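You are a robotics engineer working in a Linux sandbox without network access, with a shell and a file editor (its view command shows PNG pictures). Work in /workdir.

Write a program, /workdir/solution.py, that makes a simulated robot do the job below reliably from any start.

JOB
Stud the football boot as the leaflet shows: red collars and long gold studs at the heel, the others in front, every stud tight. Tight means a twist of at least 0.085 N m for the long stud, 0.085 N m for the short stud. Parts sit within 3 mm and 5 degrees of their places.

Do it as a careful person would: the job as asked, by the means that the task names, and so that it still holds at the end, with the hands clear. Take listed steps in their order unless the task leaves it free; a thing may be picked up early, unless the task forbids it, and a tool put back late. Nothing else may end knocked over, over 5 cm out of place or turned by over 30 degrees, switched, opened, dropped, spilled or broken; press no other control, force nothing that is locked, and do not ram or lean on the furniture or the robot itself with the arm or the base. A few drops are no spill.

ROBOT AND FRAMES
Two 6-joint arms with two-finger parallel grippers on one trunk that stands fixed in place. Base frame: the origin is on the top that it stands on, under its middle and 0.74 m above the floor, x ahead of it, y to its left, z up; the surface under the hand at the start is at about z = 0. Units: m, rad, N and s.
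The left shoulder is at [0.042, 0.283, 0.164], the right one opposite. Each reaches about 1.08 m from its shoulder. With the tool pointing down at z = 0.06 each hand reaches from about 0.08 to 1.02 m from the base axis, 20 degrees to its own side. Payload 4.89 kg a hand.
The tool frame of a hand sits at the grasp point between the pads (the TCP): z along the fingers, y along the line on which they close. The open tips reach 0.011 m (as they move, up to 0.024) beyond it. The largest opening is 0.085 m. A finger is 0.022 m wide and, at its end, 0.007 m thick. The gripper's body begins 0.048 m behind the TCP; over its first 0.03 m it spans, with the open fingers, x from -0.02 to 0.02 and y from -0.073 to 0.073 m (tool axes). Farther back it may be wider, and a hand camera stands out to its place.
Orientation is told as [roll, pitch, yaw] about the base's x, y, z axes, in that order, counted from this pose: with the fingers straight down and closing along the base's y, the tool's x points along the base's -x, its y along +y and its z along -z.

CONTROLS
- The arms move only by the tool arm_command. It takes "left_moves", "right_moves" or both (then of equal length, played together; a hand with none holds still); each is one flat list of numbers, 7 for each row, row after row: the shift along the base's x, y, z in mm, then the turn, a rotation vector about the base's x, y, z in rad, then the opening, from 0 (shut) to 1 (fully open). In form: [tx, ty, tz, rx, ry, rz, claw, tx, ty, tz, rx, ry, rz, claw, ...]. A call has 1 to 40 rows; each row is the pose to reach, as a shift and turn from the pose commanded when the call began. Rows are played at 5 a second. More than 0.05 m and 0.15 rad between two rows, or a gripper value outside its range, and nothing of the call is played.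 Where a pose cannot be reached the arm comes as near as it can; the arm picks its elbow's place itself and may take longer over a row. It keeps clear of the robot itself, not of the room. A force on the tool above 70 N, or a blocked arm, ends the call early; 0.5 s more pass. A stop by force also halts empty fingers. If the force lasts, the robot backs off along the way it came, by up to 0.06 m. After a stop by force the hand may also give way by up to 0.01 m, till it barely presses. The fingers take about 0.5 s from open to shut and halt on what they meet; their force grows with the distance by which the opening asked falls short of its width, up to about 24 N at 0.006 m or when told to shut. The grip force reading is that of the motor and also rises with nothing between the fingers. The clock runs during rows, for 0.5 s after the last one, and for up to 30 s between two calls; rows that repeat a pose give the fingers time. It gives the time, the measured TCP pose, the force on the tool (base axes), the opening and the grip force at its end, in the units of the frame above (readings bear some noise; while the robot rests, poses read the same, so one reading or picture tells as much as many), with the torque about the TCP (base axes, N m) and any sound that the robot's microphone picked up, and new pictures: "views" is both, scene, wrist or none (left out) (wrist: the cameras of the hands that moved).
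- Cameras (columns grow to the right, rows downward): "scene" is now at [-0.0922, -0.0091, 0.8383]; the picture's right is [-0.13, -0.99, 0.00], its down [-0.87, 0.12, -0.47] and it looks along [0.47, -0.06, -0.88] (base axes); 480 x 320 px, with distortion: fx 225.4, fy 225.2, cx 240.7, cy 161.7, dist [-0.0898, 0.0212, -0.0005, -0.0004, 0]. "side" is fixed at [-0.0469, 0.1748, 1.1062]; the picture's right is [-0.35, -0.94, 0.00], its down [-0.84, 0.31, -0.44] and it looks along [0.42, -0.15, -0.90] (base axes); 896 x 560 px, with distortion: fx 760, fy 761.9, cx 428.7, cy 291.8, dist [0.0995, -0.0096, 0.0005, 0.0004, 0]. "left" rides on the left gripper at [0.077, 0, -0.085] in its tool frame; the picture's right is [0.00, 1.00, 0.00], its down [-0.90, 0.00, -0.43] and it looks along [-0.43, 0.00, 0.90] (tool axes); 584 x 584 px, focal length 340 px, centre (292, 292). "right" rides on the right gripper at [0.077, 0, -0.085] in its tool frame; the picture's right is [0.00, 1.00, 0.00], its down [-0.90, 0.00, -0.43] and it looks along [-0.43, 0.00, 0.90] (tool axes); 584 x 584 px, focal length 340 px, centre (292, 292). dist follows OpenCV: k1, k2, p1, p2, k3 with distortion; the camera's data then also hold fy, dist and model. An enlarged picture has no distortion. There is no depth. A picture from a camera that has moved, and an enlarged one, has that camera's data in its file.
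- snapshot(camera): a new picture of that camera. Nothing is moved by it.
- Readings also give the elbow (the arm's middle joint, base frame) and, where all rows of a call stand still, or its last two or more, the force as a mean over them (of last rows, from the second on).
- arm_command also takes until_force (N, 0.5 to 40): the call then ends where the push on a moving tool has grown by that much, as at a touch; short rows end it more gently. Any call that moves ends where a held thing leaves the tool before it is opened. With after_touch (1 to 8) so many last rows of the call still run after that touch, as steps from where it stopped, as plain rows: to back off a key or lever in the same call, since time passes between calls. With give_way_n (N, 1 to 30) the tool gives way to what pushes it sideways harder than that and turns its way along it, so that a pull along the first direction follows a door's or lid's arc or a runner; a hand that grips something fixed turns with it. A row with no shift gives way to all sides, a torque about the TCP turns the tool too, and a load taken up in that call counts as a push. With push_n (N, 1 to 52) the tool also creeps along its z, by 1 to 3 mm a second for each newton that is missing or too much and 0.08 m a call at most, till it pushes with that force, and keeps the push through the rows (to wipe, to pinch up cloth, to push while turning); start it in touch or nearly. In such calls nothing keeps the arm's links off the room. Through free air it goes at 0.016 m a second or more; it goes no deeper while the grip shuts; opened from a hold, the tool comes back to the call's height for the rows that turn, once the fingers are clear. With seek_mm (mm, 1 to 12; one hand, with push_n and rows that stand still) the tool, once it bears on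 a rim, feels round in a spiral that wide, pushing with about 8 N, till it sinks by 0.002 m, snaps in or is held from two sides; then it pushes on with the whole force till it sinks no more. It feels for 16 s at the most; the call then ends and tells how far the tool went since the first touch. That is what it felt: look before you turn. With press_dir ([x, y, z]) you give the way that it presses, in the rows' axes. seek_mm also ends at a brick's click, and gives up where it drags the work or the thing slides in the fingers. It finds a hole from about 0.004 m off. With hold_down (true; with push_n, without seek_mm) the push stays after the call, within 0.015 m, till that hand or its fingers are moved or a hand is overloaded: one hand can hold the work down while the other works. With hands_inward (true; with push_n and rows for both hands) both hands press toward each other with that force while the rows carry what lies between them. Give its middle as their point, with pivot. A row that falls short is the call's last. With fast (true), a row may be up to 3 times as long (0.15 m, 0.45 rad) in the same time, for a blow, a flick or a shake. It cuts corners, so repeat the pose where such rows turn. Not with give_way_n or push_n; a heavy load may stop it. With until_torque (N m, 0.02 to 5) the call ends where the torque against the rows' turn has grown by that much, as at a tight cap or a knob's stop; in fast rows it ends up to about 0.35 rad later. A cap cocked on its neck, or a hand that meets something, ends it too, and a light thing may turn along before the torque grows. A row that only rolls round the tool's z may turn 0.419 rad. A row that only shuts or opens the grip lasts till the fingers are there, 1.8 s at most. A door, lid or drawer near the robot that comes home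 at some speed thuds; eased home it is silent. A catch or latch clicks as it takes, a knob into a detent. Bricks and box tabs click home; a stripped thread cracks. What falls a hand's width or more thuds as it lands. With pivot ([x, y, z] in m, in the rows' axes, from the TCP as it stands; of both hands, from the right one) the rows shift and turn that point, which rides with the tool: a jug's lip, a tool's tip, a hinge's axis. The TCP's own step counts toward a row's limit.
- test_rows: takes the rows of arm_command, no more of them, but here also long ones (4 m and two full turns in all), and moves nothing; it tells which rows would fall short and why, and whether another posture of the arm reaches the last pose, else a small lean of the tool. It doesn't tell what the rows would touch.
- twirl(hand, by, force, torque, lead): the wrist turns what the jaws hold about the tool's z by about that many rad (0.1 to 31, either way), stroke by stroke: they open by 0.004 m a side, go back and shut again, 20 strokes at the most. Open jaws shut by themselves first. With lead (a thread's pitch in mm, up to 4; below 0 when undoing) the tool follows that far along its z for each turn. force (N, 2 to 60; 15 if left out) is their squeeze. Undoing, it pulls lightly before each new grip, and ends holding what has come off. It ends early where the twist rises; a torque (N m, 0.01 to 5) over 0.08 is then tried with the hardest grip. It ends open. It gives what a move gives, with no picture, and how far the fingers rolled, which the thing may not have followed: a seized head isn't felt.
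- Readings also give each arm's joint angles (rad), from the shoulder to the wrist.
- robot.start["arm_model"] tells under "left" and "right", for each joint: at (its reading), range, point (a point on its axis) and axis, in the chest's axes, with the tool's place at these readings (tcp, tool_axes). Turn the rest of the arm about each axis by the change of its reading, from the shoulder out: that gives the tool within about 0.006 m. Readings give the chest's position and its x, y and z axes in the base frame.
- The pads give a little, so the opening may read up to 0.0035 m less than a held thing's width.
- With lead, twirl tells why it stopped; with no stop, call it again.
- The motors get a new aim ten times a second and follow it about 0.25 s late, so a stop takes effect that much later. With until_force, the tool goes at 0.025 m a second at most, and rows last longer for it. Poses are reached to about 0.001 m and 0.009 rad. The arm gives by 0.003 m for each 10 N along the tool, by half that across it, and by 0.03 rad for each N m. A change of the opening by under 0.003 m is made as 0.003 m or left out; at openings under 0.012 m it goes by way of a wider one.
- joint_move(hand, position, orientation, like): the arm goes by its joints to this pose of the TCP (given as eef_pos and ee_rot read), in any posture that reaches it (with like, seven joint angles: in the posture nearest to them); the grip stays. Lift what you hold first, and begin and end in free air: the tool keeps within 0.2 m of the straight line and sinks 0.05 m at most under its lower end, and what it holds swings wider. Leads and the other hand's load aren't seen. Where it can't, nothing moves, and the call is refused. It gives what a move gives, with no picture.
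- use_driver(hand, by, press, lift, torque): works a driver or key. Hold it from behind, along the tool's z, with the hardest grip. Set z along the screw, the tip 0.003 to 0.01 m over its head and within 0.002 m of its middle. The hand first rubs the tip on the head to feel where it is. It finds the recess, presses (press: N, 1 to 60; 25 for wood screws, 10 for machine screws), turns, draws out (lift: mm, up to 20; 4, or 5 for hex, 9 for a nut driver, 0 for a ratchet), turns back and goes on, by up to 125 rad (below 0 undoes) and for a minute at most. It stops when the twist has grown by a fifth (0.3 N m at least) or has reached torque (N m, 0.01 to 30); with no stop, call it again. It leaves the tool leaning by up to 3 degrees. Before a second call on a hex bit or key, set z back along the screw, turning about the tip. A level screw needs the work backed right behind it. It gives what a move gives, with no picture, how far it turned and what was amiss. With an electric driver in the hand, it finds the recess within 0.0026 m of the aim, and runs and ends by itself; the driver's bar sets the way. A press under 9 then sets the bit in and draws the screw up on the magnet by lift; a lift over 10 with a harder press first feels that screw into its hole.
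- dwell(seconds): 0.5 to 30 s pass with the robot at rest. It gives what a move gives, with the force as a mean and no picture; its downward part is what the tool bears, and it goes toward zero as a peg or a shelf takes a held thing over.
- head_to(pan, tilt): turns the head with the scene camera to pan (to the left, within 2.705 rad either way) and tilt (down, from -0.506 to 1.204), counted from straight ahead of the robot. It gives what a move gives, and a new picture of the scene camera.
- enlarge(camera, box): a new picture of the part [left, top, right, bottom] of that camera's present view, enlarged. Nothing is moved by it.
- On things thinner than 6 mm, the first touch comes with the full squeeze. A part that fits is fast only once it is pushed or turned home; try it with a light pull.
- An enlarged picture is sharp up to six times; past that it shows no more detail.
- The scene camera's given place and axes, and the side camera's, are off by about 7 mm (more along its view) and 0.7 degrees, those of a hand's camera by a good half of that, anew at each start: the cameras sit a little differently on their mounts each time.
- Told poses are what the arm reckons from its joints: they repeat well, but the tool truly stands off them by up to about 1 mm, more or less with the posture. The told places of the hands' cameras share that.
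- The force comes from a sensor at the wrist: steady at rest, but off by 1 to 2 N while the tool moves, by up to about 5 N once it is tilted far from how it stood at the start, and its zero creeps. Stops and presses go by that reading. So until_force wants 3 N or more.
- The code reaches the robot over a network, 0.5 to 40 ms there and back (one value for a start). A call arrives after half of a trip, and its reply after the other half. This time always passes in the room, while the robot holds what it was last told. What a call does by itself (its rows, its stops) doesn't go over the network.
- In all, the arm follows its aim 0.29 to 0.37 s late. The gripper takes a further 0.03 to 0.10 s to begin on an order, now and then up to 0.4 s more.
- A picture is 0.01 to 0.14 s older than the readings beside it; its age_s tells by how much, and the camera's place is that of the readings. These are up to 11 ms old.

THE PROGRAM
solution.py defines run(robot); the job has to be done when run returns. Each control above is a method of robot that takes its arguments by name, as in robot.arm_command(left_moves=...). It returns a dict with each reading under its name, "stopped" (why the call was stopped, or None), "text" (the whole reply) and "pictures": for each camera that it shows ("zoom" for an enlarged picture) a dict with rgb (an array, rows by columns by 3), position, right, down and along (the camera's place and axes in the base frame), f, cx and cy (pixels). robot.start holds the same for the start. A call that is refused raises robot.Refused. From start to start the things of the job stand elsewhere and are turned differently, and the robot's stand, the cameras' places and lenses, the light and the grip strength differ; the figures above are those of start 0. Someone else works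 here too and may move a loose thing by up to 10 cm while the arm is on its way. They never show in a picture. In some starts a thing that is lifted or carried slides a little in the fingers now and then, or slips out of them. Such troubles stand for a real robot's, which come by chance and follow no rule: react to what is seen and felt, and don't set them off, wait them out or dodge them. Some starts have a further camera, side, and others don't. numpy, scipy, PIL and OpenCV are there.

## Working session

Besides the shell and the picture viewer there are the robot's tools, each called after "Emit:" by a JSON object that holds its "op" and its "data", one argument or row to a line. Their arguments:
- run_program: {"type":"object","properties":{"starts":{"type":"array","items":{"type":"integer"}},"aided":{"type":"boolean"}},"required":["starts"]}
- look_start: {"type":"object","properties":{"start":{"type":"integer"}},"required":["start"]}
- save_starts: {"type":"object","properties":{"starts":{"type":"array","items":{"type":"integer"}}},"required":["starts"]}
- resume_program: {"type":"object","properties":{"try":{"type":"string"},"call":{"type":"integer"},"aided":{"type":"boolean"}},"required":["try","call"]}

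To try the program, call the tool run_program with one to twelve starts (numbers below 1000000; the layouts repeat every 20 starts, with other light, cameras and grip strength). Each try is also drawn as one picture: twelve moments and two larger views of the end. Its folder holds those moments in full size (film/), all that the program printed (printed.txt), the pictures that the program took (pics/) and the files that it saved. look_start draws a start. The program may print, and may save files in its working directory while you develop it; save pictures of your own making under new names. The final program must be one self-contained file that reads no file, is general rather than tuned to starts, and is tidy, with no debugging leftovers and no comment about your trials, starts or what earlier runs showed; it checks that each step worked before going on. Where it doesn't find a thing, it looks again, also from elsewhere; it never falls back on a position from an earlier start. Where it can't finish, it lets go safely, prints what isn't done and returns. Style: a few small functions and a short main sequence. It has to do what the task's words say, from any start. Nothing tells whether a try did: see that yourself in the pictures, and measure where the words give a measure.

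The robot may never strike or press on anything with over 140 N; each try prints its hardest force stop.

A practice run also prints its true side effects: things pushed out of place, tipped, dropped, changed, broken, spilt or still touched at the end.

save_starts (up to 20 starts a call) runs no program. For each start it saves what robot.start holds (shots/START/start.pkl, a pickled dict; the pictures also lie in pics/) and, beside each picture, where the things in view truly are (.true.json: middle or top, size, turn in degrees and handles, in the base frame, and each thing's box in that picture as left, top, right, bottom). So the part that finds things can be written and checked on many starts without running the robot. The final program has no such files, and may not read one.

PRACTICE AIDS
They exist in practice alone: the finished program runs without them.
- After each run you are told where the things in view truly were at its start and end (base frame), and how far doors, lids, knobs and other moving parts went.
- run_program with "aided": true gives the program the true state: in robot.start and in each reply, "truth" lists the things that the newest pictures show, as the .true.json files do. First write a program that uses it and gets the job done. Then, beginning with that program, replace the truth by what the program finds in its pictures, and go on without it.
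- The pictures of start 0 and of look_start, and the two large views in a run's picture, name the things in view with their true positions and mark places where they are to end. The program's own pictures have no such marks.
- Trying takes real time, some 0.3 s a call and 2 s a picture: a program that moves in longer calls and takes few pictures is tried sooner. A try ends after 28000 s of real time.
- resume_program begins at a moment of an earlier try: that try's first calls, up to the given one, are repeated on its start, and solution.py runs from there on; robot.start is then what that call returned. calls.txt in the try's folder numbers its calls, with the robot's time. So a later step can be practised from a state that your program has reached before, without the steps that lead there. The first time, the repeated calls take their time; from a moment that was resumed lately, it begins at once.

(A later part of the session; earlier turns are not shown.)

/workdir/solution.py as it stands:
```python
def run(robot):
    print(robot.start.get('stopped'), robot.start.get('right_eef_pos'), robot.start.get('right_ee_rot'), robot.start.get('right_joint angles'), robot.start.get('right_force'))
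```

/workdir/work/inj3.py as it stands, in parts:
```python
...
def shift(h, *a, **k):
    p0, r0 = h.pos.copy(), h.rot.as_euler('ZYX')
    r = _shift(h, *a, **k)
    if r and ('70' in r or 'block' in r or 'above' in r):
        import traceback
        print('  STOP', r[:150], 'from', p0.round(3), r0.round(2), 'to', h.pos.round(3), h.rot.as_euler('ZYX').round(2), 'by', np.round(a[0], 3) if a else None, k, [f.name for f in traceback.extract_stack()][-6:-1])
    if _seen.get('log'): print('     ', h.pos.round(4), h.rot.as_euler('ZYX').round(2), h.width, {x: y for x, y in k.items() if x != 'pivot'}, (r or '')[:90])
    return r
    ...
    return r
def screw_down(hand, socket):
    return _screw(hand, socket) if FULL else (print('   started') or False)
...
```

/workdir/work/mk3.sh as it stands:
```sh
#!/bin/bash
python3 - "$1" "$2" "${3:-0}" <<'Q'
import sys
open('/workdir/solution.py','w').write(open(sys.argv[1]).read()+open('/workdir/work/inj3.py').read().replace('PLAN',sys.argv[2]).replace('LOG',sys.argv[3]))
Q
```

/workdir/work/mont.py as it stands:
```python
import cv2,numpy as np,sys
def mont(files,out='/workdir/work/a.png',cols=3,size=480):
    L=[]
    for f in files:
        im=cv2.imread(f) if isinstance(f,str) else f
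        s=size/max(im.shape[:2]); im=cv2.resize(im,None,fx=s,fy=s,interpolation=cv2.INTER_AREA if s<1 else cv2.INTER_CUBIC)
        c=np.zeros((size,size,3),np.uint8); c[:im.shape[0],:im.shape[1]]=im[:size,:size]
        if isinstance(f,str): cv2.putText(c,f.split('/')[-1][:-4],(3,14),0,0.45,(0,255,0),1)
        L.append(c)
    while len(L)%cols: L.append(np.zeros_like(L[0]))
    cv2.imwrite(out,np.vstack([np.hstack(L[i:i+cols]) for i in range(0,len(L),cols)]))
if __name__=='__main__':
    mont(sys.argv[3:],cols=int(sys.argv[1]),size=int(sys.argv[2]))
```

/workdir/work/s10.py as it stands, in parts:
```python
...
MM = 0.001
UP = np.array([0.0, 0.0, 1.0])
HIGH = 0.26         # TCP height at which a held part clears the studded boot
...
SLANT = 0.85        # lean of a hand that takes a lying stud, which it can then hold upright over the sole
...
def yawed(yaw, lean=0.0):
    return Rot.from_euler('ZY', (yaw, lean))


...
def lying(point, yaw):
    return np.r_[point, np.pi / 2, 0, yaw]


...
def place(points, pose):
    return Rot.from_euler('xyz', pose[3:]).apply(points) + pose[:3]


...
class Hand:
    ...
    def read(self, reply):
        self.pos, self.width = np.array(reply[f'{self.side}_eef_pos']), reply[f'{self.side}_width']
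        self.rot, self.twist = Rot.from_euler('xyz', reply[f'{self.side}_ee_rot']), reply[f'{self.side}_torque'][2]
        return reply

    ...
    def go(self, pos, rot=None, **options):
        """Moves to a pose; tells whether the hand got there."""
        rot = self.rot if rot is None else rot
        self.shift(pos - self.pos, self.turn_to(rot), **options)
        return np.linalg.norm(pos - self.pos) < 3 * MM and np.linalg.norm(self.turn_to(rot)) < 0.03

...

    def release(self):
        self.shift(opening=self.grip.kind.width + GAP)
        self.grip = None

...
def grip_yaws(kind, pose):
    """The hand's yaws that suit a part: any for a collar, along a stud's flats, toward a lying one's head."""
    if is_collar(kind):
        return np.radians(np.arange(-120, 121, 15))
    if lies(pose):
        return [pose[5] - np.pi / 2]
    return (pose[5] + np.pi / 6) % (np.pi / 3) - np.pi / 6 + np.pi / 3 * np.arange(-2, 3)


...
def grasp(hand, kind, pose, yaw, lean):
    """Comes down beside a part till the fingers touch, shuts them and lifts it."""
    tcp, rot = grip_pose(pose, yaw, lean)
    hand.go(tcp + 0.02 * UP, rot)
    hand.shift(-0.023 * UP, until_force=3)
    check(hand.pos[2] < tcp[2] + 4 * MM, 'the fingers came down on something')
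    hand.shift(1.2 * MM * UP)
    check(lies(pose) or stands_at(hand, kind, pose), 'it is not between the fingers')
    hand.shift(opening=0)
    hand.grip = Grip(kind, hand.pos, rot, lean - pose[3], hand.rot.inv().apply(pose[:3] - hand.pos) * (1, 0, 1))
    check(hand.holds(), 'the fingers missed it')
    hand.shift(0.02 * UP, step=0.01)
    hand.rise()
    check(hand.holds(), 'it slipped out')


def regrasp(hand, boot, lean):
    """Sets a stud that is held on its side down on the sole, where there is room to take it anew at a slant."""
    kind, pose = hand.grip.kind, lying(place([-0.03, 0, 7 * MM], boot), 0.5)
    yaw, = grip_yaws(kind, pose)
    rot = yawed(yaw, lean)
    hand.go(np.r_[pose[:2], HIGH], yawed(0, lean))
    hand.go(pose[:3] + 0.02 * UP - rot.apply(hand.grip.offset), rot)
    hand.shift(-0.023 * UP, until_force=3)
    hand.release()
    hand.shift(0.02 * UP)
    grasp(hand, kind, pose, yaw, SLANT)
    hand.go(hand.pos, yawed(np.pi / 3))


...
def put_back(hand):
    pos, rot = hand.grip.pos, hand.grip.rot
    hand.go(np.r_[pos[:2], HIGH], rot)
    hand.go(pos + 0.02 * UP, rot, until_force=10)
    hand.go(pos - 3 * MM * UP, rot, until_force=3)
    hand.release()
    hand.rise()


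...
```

Emit:
{"op": "resume_program", "data": {
  "try": "055_start5",
  "call": 247
}}

```text
start 5: the program ran to its end; ended at 342 s after 0 calls; force stops 1, the hardest at 70 N; side effects: footy stud2 is still touched; picture: runs/061_start5/film.png
truly, at the start (base frame, m): football boot middle [0.208, 0.033, 0.086], turned -128.0 degrees; red stud collar middle [0.265, 0.325, 0.014], turned -90.0 degrees; red stud collar middle [0.205, 0.235, 0.014], turned -90.0 degrees; yellow stud collar middle [0.194, 0.344, 0.014], turned -47.0 degrees; yellow stud collar middle [0.205, 0.28, 0.014], turned -90.0 degrees; yellow stud collar middle [0.265, 0.28, 0.014], turned -90.0 degrees; yellow stud collar middle [0.263, 0.219, 0.014], turned -94.0 degrees; long stud middle [0.211, -0.238, 0.025], turned -90.0 degrees; long stud middle [0.271, -0.283, 0.025], turned -90.0 degrees; short stud middle [0.211, -0.193, 0.023], turned -90.0 degrees; short stud middle [0.271, -0.193, 0.023], turned -90.0 degrees; short stud middle [0.271, -0.238, 0.023], turned -90.0 degrees; short stud middle [0.211, -0.283, 0.023], turned -90.0 degrees; boot leaflet middle [0.464, 0.374, 0.133], turned -90.0 degrees
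truly, at the end (base frame, m): football boot middle [0.208, 0.033, 0.086], turned -128.0 degrees; red stud collar middle [0.265, 0.325, 0.014], turned -90.0 degrees; red stud collar middle [0.205, 0.235, 0.014], turned -90.0 degrees; yellow stud collar middle [0.194, 0.344, 0.014], turned -46.0 degrees; yellow stud collar middle [0.213, -0.008, 0.17], turned -61.0 degrees; yellow stud collar middle [0.167, 0.027, 0.17], turned -90.0 degrees; yellow stud collar middle [0.263, 0.219, 0.014], turned -94.0 degrees; long stud middle [0.211, -0.238, 0.025], turned -90.0 degrees; long stud middle [0.271, -0.283, 0.025], turned -90.0 degrees; short stud middle [0.187, -0.118, 0.24], turned 176.0 degrees; short stud middle [0.271, -0.193, 0.023], turned -90.0 degrees; short stud middle [0.271, -0.238, 0.023], turned -90.0 degrees; short stud middle [0.18, -0.378, 0.007], turned -7.0 degrees; stud board middle [0.241, -0.238, 0.01], turned -90.0 degrees
None [0.1873, -0.1142, 0.2596] [0.0, -0.241, 1.497] [0.606, -0.621, 0.0, 2.269, 1.801, 1.384, -0.88] [0.6, -0.6, -0.4]
```

Emit:
{"op": "resume_program", "data": {
  "try": "055_start5",
  "call": 240
}}

```text
start 5: the program ran to its end; ended at 330 s after 0 calls; force stops 0; side effects: none; picture: runs/062_start5/film.png
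truly, at the start (base frame, m): football boot middle [0.208, 0.033, 0.086], turned -128.0 degrees; red stud collar middle [0.265, 0.325, 0.014], turned -90.0 degrees; red stud collar middle [0.205, 0.235, 0.014], turned -90.0 degrees; yellow stud collar middle [0.194, 0.344, 0.014], turned -47.0 degrees; yellow stud collar middle [0.205, 0.28, 0.014], turned -90.0 degrees; yellow stud collar middle [0.265, 0.28, 0.014], turned -90.0 degrees; yellow stud collar middle [0.263, 0.219, 0.014], turned -94.0 degrees; long stud middle [0.211, -0.238, 0.025], turned -90.0 degrees; long stud middle [0.271, -0.283, 0.025], turned -90.0 degrees; short stud middle [0.211, -0.193, 0.023], turned -90.0 degrees; short stud middle [0.271, -0.193, 0.023], turned -90.0 degrees; short stud middle [0.271, -0.238, 0.023], turned -90.0 degrees; short stud middle [0.211, -0.283, 0.023], turned -90.0 degrees; boot leaflet middle [0.464, 0.374, 0.133], turned -90.0 degrees
truly, at the end (base frame, m): football boot middle [0.208, 0.033, 0.086], turned -128.0 degrees; red stud collar middle [0.265, 0.325, 0.014], turned -90.0 degrees; red stud collar middle [0.205, 0.235, 0.014], turned -90.0 degrees; yellow stud collar middle [0.194, 0.344, 0.014], turned -46.0 degrees; yellow stud collar middle [0.213, -0.008, 0.17], turned -61.0 degrees; yellow stud collar middle [0.167, 0.027, 0.17], turned -90.0 degrees; yellow stud collar middle [0.263, 0.219, 0.014], turned -94.0 degrees; long stud middle [0.211, -0.238, 0.025], turned -90.0 degrees; long stud middle [0.271, -0.283, 0.025], turned -90.0 degrees; short stud middle [0.187, -0.117, 0.007], turned 175.0 degrees; short stud middle [0.271, -0.193, 0.023], turned -90.0 degrees; short stud middle [0.271, -0.238, 0.023], turned -90.0 degrees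; short stud middle [0.18, -0.378, 0.007], turned -7.0 degrees; stud board middle [0.241, -0.238, 0.01], turned -90.0 degrees; yellow duster middle [0.321, -0.478, 0.022], its own corners [[0.292, -0.524, 0.001], [0.206, -0.465, 0.001], [0.358, -0.506, 0.052], [0.38, -0.561, 0.001]], 20% lying open; collar board middle [0.235, 0.28, 0.005], turned -90.0 degrees
None [0.1862, -0.1249, 0.0741] [0.0, -0.241, 1.497] [0.571, -0.38, 0.0, 2.69, 2.456, 1.379, -0.915] [0.2, 0.0, 0.2]
```

Emit:
{"op": "resume_program", "data": {
  "try": "055_start5",
  "call": 243
}}

```text
start 5: the program ran to its end; ended at 336 s after 0 calls; force stops 1, the hardest at 70 N; side effects: none; picture: runs/063_start5/film.png
truly, at the start (base frame, m): football boot middle [0.208, 0.033, 0.086], turned -128.0 degrees; red stud collar middle [0.265, 0.325, 0.014], turned -90.0 degrees; red stud collar middle [0.205, 0.235, 0.014], turned -90.0 degrees; yellow stud collar middle [0.194, 0.344, 0.014], turned -47.0 degrees; yellow stud collar middle [0.205, 0.28, 0.014], turned -90.0 degrees; yellow stud collar middle [0.265, 0.28, 0.014], turned -90.0 degrees; yellow stud collar middle [0.263, 0.219, 0.014], turned -94.0 degrees; long stud middle [0.211, -0.238, 0.025], turned -90.0 degrees; long stud middle [0.271, -0.283, 0.025], turned -90.0 degrees; short stud middle [0.211, -0.193, 0.023], turned -90.0 degrees; short stud middle [0.271, -0.193, 0.023], turned -90.0 degrees; short stud middle [0.271, -0.238, 0.023], turned -90.0 degrees; short stud middle [0.211, -0.283, 0.023], turned -90.0 degrees; boot leaflet middle [0.464, 0.374, 0.133], turned -90.0 degrees
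truly, at the end (base frame, m): football boot middle [0.208, 0.033, 0.086], turned -128.0 degrees; red stud collar middle [0.265, 0.325, 0.014], turned -90.0 degrees; red stud collar middle [0.205, 0.235, 0.014], turned -90.0 degrees; yellow stud collar middle [0.194, 0.344, 0.014], turned -46.0 degrees; yellow stud collar middle [0.213, -0.008, 0.17], turned -61.0 degrees; yellow stud collar middle [0.167, 0.027, 0.17], turned -90.0 degrees; yellow stud collar middle [0.263, 0.219, 0.014], turned -94.0 degrees; long stud middle [0.211, -0.238, 0.025], turned -90.0 degrees; long stud middle [0.271, -0.283, 0.025], turned -90.0 degrees; short stud middle [0.187, -0.117, 0.007], turned 175.0 degrees; short stud middle [0.271, -0.193, 0.023], turned -90.0 degrees; short stud middle [0.271, -0.238, 0.023], turned -90.0 degrees; short stud middle [0.18, -0.378, 0.007], turned -7.0 degrees; stud board middle [0.241, -0.238, 0.01], turned -90.0 degrees; yellow duster middle [0.321, -0.478, 0.022], its own corners [[0.292, -0.524, 0.001], [0.206, -0.465, 0.001], [0.358, -0.506, 0.052], [0.38, -0.561, 0.001]], 20% lying open; collar board middle [0.235, 0.28, 0.005], turned -90.0 degrees
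stopped in row 2 (right hand): the force on the tool passed its limit at 70 N (the readings are from after the stop); the commanded pose is now the measured one [0.1878, -0.1136, 0.0259] [0.0, -0.241, 1.497] [0.606, -0.119, 0.0, 2.74, 2.775, 1.384, -0.878] [0.8, -0.3, 1.1]
```

```bash
cd /workdir; cp work/s9.py solution.py; cat work/w9.py | head -60; ls runs/055_start9/pics | grep png | tail -75 | tr '\n' ' '; cat runs/055_start9/pics/$(ls runs/055_start9/pics | grep right.json | tail -1)
```

```text
from w4 import *
from w3 import calib
K=S.SHORT_STUD
def ways(v,pt):
    st=[]
    for z in K.standing:
        st.append(round(float(S.fit_resting(v,K,v.at_height(pt,z),S.upright)[1]),2))
        if st[-1]>.75: return st,None
    return st,[round(float(S.fit_resting(v,K,v.at_height(pt,z),S.lying)[1]),2) for z in K.lying]
def pos(a):
    f,t,h=a; return f.split('/')[3][4:]+'/'+f.split('/')[-1][:3],round(float(h),2),ways(view(f),np.array(t)+(0.002,-0.002,0.006))
def run(d):
    r=os.path.basename(d); M[r]=calib(r)[1]
    P=sorted(glob.glob(d+'/pics/*.png')); last=max(i for i,f in enumerate(P) if f.endswith('left.png')); out=[]
    P=P[last:]; P=P[min(i for i,f in enumerate(P) if f.endswith('right.png')):]
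    for f in P:
        if 'zoom' in f:
            v=view(f); c=centre(v,.026); c[2]=.02
            if v.eye[2]>.36 or .16<v.eye[2]<.23:
                out.append((r[4:]+'/'+f.split('/')[-1][:3],round(float(v.eye[2]),2),ways(v,c)))
    return out
if __name__=='__main__':
    t=time.time()
    print([(o[1],max(o[2][0]),o[2][1]) for o in Pool(4).map(pos,cases(SILVER,3))], time.time()-t)
    D=[d for d in sorted(glob.glob('/workdir/runs/042_*')+glob.glob('/workdir/runs/05[34]_*')) if '90507' not in d]
    O=sum(Pool(4).map(run,D),[]); print(len(O))
    for o in O:
        if o[2][1]: print(o)
167_zoom.png 172_zoom.png 176_right.png 177_zoom.png 182_zoom.png 185_right.png 186_zoom.png 187_zoom.png 188_zoom.png 190_right.png 191_zoom.png 194_right.png 196_right.png 198_right.png 200_right.png 202_right.png 206_right.png 207_zoom.png 213_zoom.png 216_right.png 217_zoom.png 218_zoom.png 220_right.png 221_zoom.png 227_zoom.png 231_right.png 232_zoom.png 236_zoom.png 240_zoom.png 245_scene.png 246_right.png 252_right.png 253_scene.png 254_right.png 257_right.png 258_zoom.png 259_zoom.png 261_right.png 263_right.png 265_right.png 267_right.png 269_right.png 271_right.png 275_right.png 277_right.png 279_right.png 281_right.png 283_right.png 285_right.png 288_right.png 289_zoom.png 290_zoom.png 291_zoom.png 293_right.png 296_right.png 298_right.png 300_right.png 302_right.png 304_right.png 307_right.png 309_right.png 311_right.png 314_right.png 316_right.png 318_right.png 321_right.png 322_zoom.png 323_zoom.png 324_zoom.png 326_right.png 328_right.png 330_right.png 332_right.png 334_right.png 337_right.png {"position": [0.2757, 0.1821, 0.4147], "right": [0.7128, 0.7014, -0.0016], "down": [0.6326, -0.6418, 0.4335], "along": [0.303, -0.31, -0.9012], "f": 339.5, "cx": 292.0, "cy": 292.0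, "age_s": 0.02}
```

```bash
cd /workdir; P=runs/055_start9/pics; python3 work/mont.py 4 330 $P/257_right.png $P/258_zoom.png $P/259_zoom.png $P/261_right.png $P/263_right.png $P/267_right.png $P/275_right.png $P/281_right.png $P/293_right.png $P/300_right.png $P/186_zoom.png $P/191_zoom.png; cat work/w4.py | head -30; cat work/w3.py | head -30
```

```text
import sys; sys.path.insert(0,'/workdir/work')
import numpy as np, s10 as S, time
from g1 import load, centre
import pickle, glob, os
from w3 import OFF
from multiprocessing import Pool
M=pickle.load(open('/workdir/work/mounts2.pkl','rb'))
def view(f,S=S):
    p=load(f); return S.View(p,p['position']-OFF@S.View(p).axes,M[f.split('/')[-3]])
SILVER=[('039_start3',(.356,-.322,.007),360,500),('039_start3',(.249,-.071,.007),500,700),('039_start5',(.207,-.358,.007),420,520),('039_start5',(.273,-.041,.007),520,700),
 ('039_start9',(.271,-.449,.007),370,500),('039_start9',(.148,-.183,.007),500,700),('054_start90507',(.272,-.028,.007),468,700)]
GOLD=[('039_start3',(.372,-.369,.007),140,260),('039_start5',(.229,-.373,.007),140,260),('039_start9',(.338,-.406,.007),140,260),('040_start12',(.499,.011,.007),180,400),
 ('040_start7',(.35,.078,.172),140,260),('040_start7',(.398,.081,.172),180,400),('040_start8',(.38,.004,.172),180,400),('036_start1',(.299,-.198,.027),140,260),('038_start1',(.32,-.196,.027),140,260)]
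def cases(L,most=5):
    out=[]
    for run,t,a,b in L:
        C=[]
        for f in sorted(glob.glob(f'/workdir/runs/{run}/pics/*zoom.png')):
            if a<=int(os.path.basename(f)[:3])<b:
                v=view(f); c=centre(v,t[2]+.006)
                if np.linalg.norm(c[:2]-t[:2])<0.016: C.append((f,t,v.eye[2]-t[2]))
        out+=[c for c in C if c[2]>.25][:most]+[c for c in C if c[2]<=.25]
    return out
def job(a):
    f,t,h=a; v=view(f); t0=time.time()
    pt=np.array(t)+(0.002,-0.002,0.003); out=[]
    for z in ((.007,.027) if t[2]<.1 else (.172,)):
        L=[S.fit(v,S.SHORT_STUD,np.r_[v.at_height(pt,z),np.pi/2,0,y],(0,1,5)) for y in np.arange(30)*np.pi/15]
        p,s=max(L,key=lambda r:r[1])
        other=max([s2 for p2,s2 in L if abs((p2[5]-p[5]+np.pi)%(2*np.pi)-np.pi)>.5])
import sys; sys.path.insert(0,'/workdir/work')
import numpy as np, s9 as S, re
from k1 import views
from g1 import load, centre
import pickle, glob, os
from scipy.optimize import least_squares
from multiprocessing import Pool
OFF=np.array([0,-(0.077*-0.9+0.085*0.43),0.077*-0.43-0.085*0.9])*[1,-1,1]
def calib(run):
    V=views(S,run,'right')
    for v in V: v.tcp=v.eye-OFF@v.axes
    boot=S.find_sole(V[0],np.r_[V[0].tcp[:2],.165],.25); G=[]
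    for v in V:
        for k,s in enumerate(S.place(S.SOCKETS,boot)):
            if np.all(abs(v.project(s)-(292,210))<(260,180)):
                pose,sup=S.fit(v,S.SOCKET,S.upright(s),(0,1,2),search=.016)
                if sup>.5: G.append((v,k,v.project(pose[:3]+[0,0,.003])))
    def misses(x):
        so=S.place(S.SOCKETS,S.upright([x[6],x[7],.168],x[8]))
        return np.concatenate([S.View(v.picture,v.tcp,x[:6]).project(so[k])-px for v,k,px in G])
    return run,least_squares(misses,np.r_[OFF,0,0,0,boot[[0,1,5]]],loss='soft_l1',f_scale=.3,x_scale=1e-3).x[:6]
if __name__=='__main__':
    runs=['039_start3','039_start5','039_start9','054_start90507','053_start64033','035_start81301','040_start12','040_start7','040_start8','036_start1','038_start1','041_start7','041_start81303','041_start81308']
    M=dict(Pool(4).map(calib,runs)); pickle.dump(M,open('mounts2.pkl','wb'))
    for r in M: print(r,((M[r][:3]-OFF)*1e3).round(1))
```

View /workdir/work/a.png

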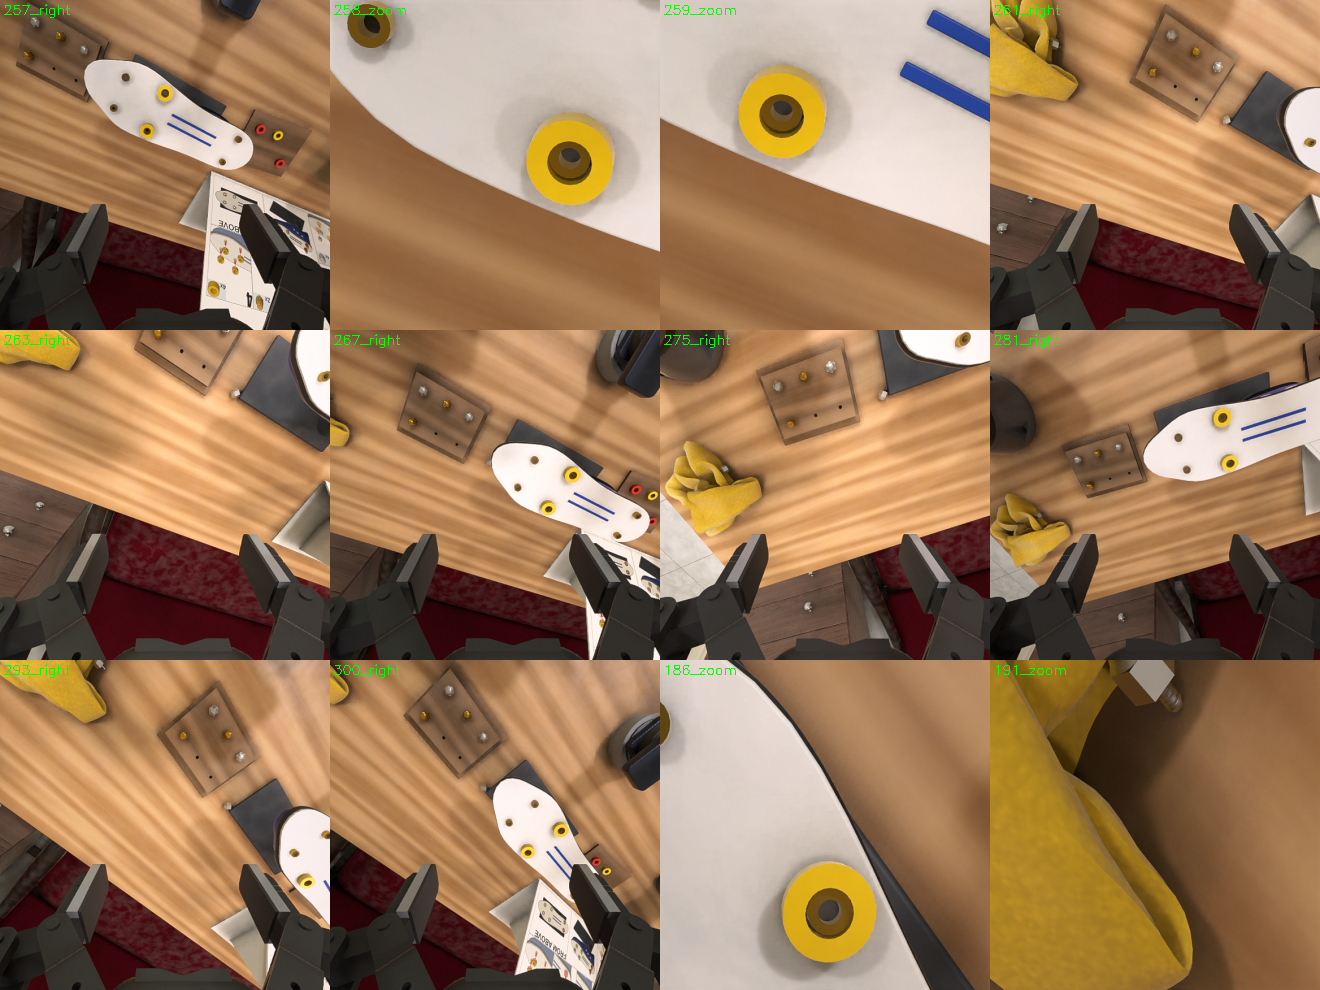

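```bash
cd /workdir; python3 - <<'Q'
s=open('work/s10.py').read()
def sub(a,b):
    global s
    assert s.count(a)==1,(s.count(a),a)
    s=s.replace(a,b)
sub('''    def release(self):
''','''    def touch_down(self):
        """Sinks gently onto what is expected 2 cm below."""
        self.shift(-0.023 * UP, step=2 * MM, until_force=3)

    def release(self):
''')
sub('''    """The hand's yaws that suit a part: any for a collar, along a stud's flats, toward a lying one's head."""
''','''    """The hand's yaws that suit a part: any for a collar, along a stud's flats, either way along a lying one."""
''')
sub('''        return [pose[5] - np.pi / 2]
''','''        return (pose[5] + np.pi / 2) % np.pi - np.array([0, np.pi])
''')
sub('''    hand.go(tcp + 0.02 * UP, rot)
    hand.shift(-0.023 * UP, until_force=3)
''','''    hand.go(tcp + 0.02 * UP, rot)
    hand.touch_down()
''')
sub('''def regrasp(hand, boot, lean):
    """Sets a stud that is held on its side down on the sole, where there is room to take it anew at a slant."""
    kind, pose = hand.grip.kind, lying(place([-0.03, 0, 7 * MM], boot), 0.5)
    yaw, = grip_yaws(kind, pose)
    rot = yawed(yaw, lean)
    hand.go(np.r_[pose[:2], HIGH], yawed(0, lean))
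    hand.go(pose[:3] + 0.02 * UP - rot.apply(hand.grip.offset), rot)
    hand.shift(-0.023 * UP, until_force=3)
    hand.release()
    hand.shift(0.02 * UP)
    grasp(hand, kind, pose, yaw, SLANT)
''','''def regrasp(hand, boot, toward_head, lean):
    """Sets a stud that is held on its side down on the sole, where there is room to take it anew at a slant."""
    kind, pose = hand.grip.kind, lying(place([-0.03, 0, 7 * MM], boot), 0.5)
    yaw = pose[5] - np.pi / 2
    rot = yawed(yaw if toward_head else yaw + np.pi, lean)
    hand.go(np.r_[pose[:2], HIGH], yawed(0, lean))
    hand.go(pose[:3] + 0.02 * UP - rot.apply(hand.grip.offset), rot)
    hand.touch_down()
    hand.release()
    hand.shift(0.025 * UP)
    hand.go(hand.pos, yawed(0))
    grasp(hand, kind, pose, yaw, SLANT)
''')
sub('''        regrasp(hand, boot, lean)
''','''        regrasp(hand, boot, np.sin(seen[5] - yaw) > 0, lean)
''')
sub('''    hand.go(pos - 3 * MM * UP, rot, until_force=3)
''','''    hand.touch_down()
''')
open('work/s11.py','w').write(s)
Q
awk 'length>120' work/s11.py; python3 -m pyflakes work/s11.py 2>&1 | head; diff work/s10.py work/s11.py | head -70
python3 - <<'Q'
s=open('/workdir/work/inj3.py').read()
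s=s.replace("""def screw_down(hand, socket):""","""_regrasp = regrasp
def regrasp(hand, boot, toward_head, lean):
    print('   regrasp', toward_head, round(lean, 2)); return _regrasp(hand, boot, toward_head, lean)
def screw_down(hand, socket):""")
open('/workdir/work/inj3.py','w').write(s)
Q
work/mk3.sh work/s11.py "(1,2,3), {('long stud',1):('way',-0.35,0),('short stud',2):('way',-0.2,0),('short stud',3):('way',0.2,0)}" 0
```

```text
python3.13: No module named pyflakes
315a316,319
>     def touch_down(self):
>         """Sinks gently onto what is expected 2 cm below."""
>         self.shift(-0.023 * UP, step=2 * MM, until_force=3)
> 
477c481
<     """The hand's yaws that suit a part: any for a collar, along a stud's flats, toward a lying one's head."""
---
>     """The hand's yaws that suit a part: any for a collar, along a stud's flats, either way along a lying one."""
481c485
<         return [pose[5] - np.pi / 2]
---
>         return (pose[5] + np.pi / 2) % np.pi - np.array([0, np.pi])
514c518
<     hand.shift(-0.023 * UP, until_force=3)
---
>     hand.touch_down()
526c530
< def regrasp(hand, boot, lean):
---
> def regrasp(hand, boot, toward_head, lean):
529,530c533,534
<     yaw, = grip_yaws(kind, pose)
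<     rot = yawed(yaw, lean)
---
>     yaw = pose[5] - np.pi / 2
>     rot = yawed(yaw if toward_head else yaw + np.pi, lean)
533c537
<     hand.shift(-0.023 * UP, until_force=3)
---
>     hand.touch_down()
535c539,540
<     hand.shift(0.02 * UP)
---
>     hand.shift(0.025 * UP)
>     hand.go(hand.pos, yawed(0))
549c554
<         regrasp(hand, boot, lean)
---
>         regrasp(hand, boot, np.sin(seen[5] - yaw) > 0, lean)
556c561
<     hand.go(pos - 3 * MM * UP, rot, until_force=3)
---
>     hand.touch_down()
```

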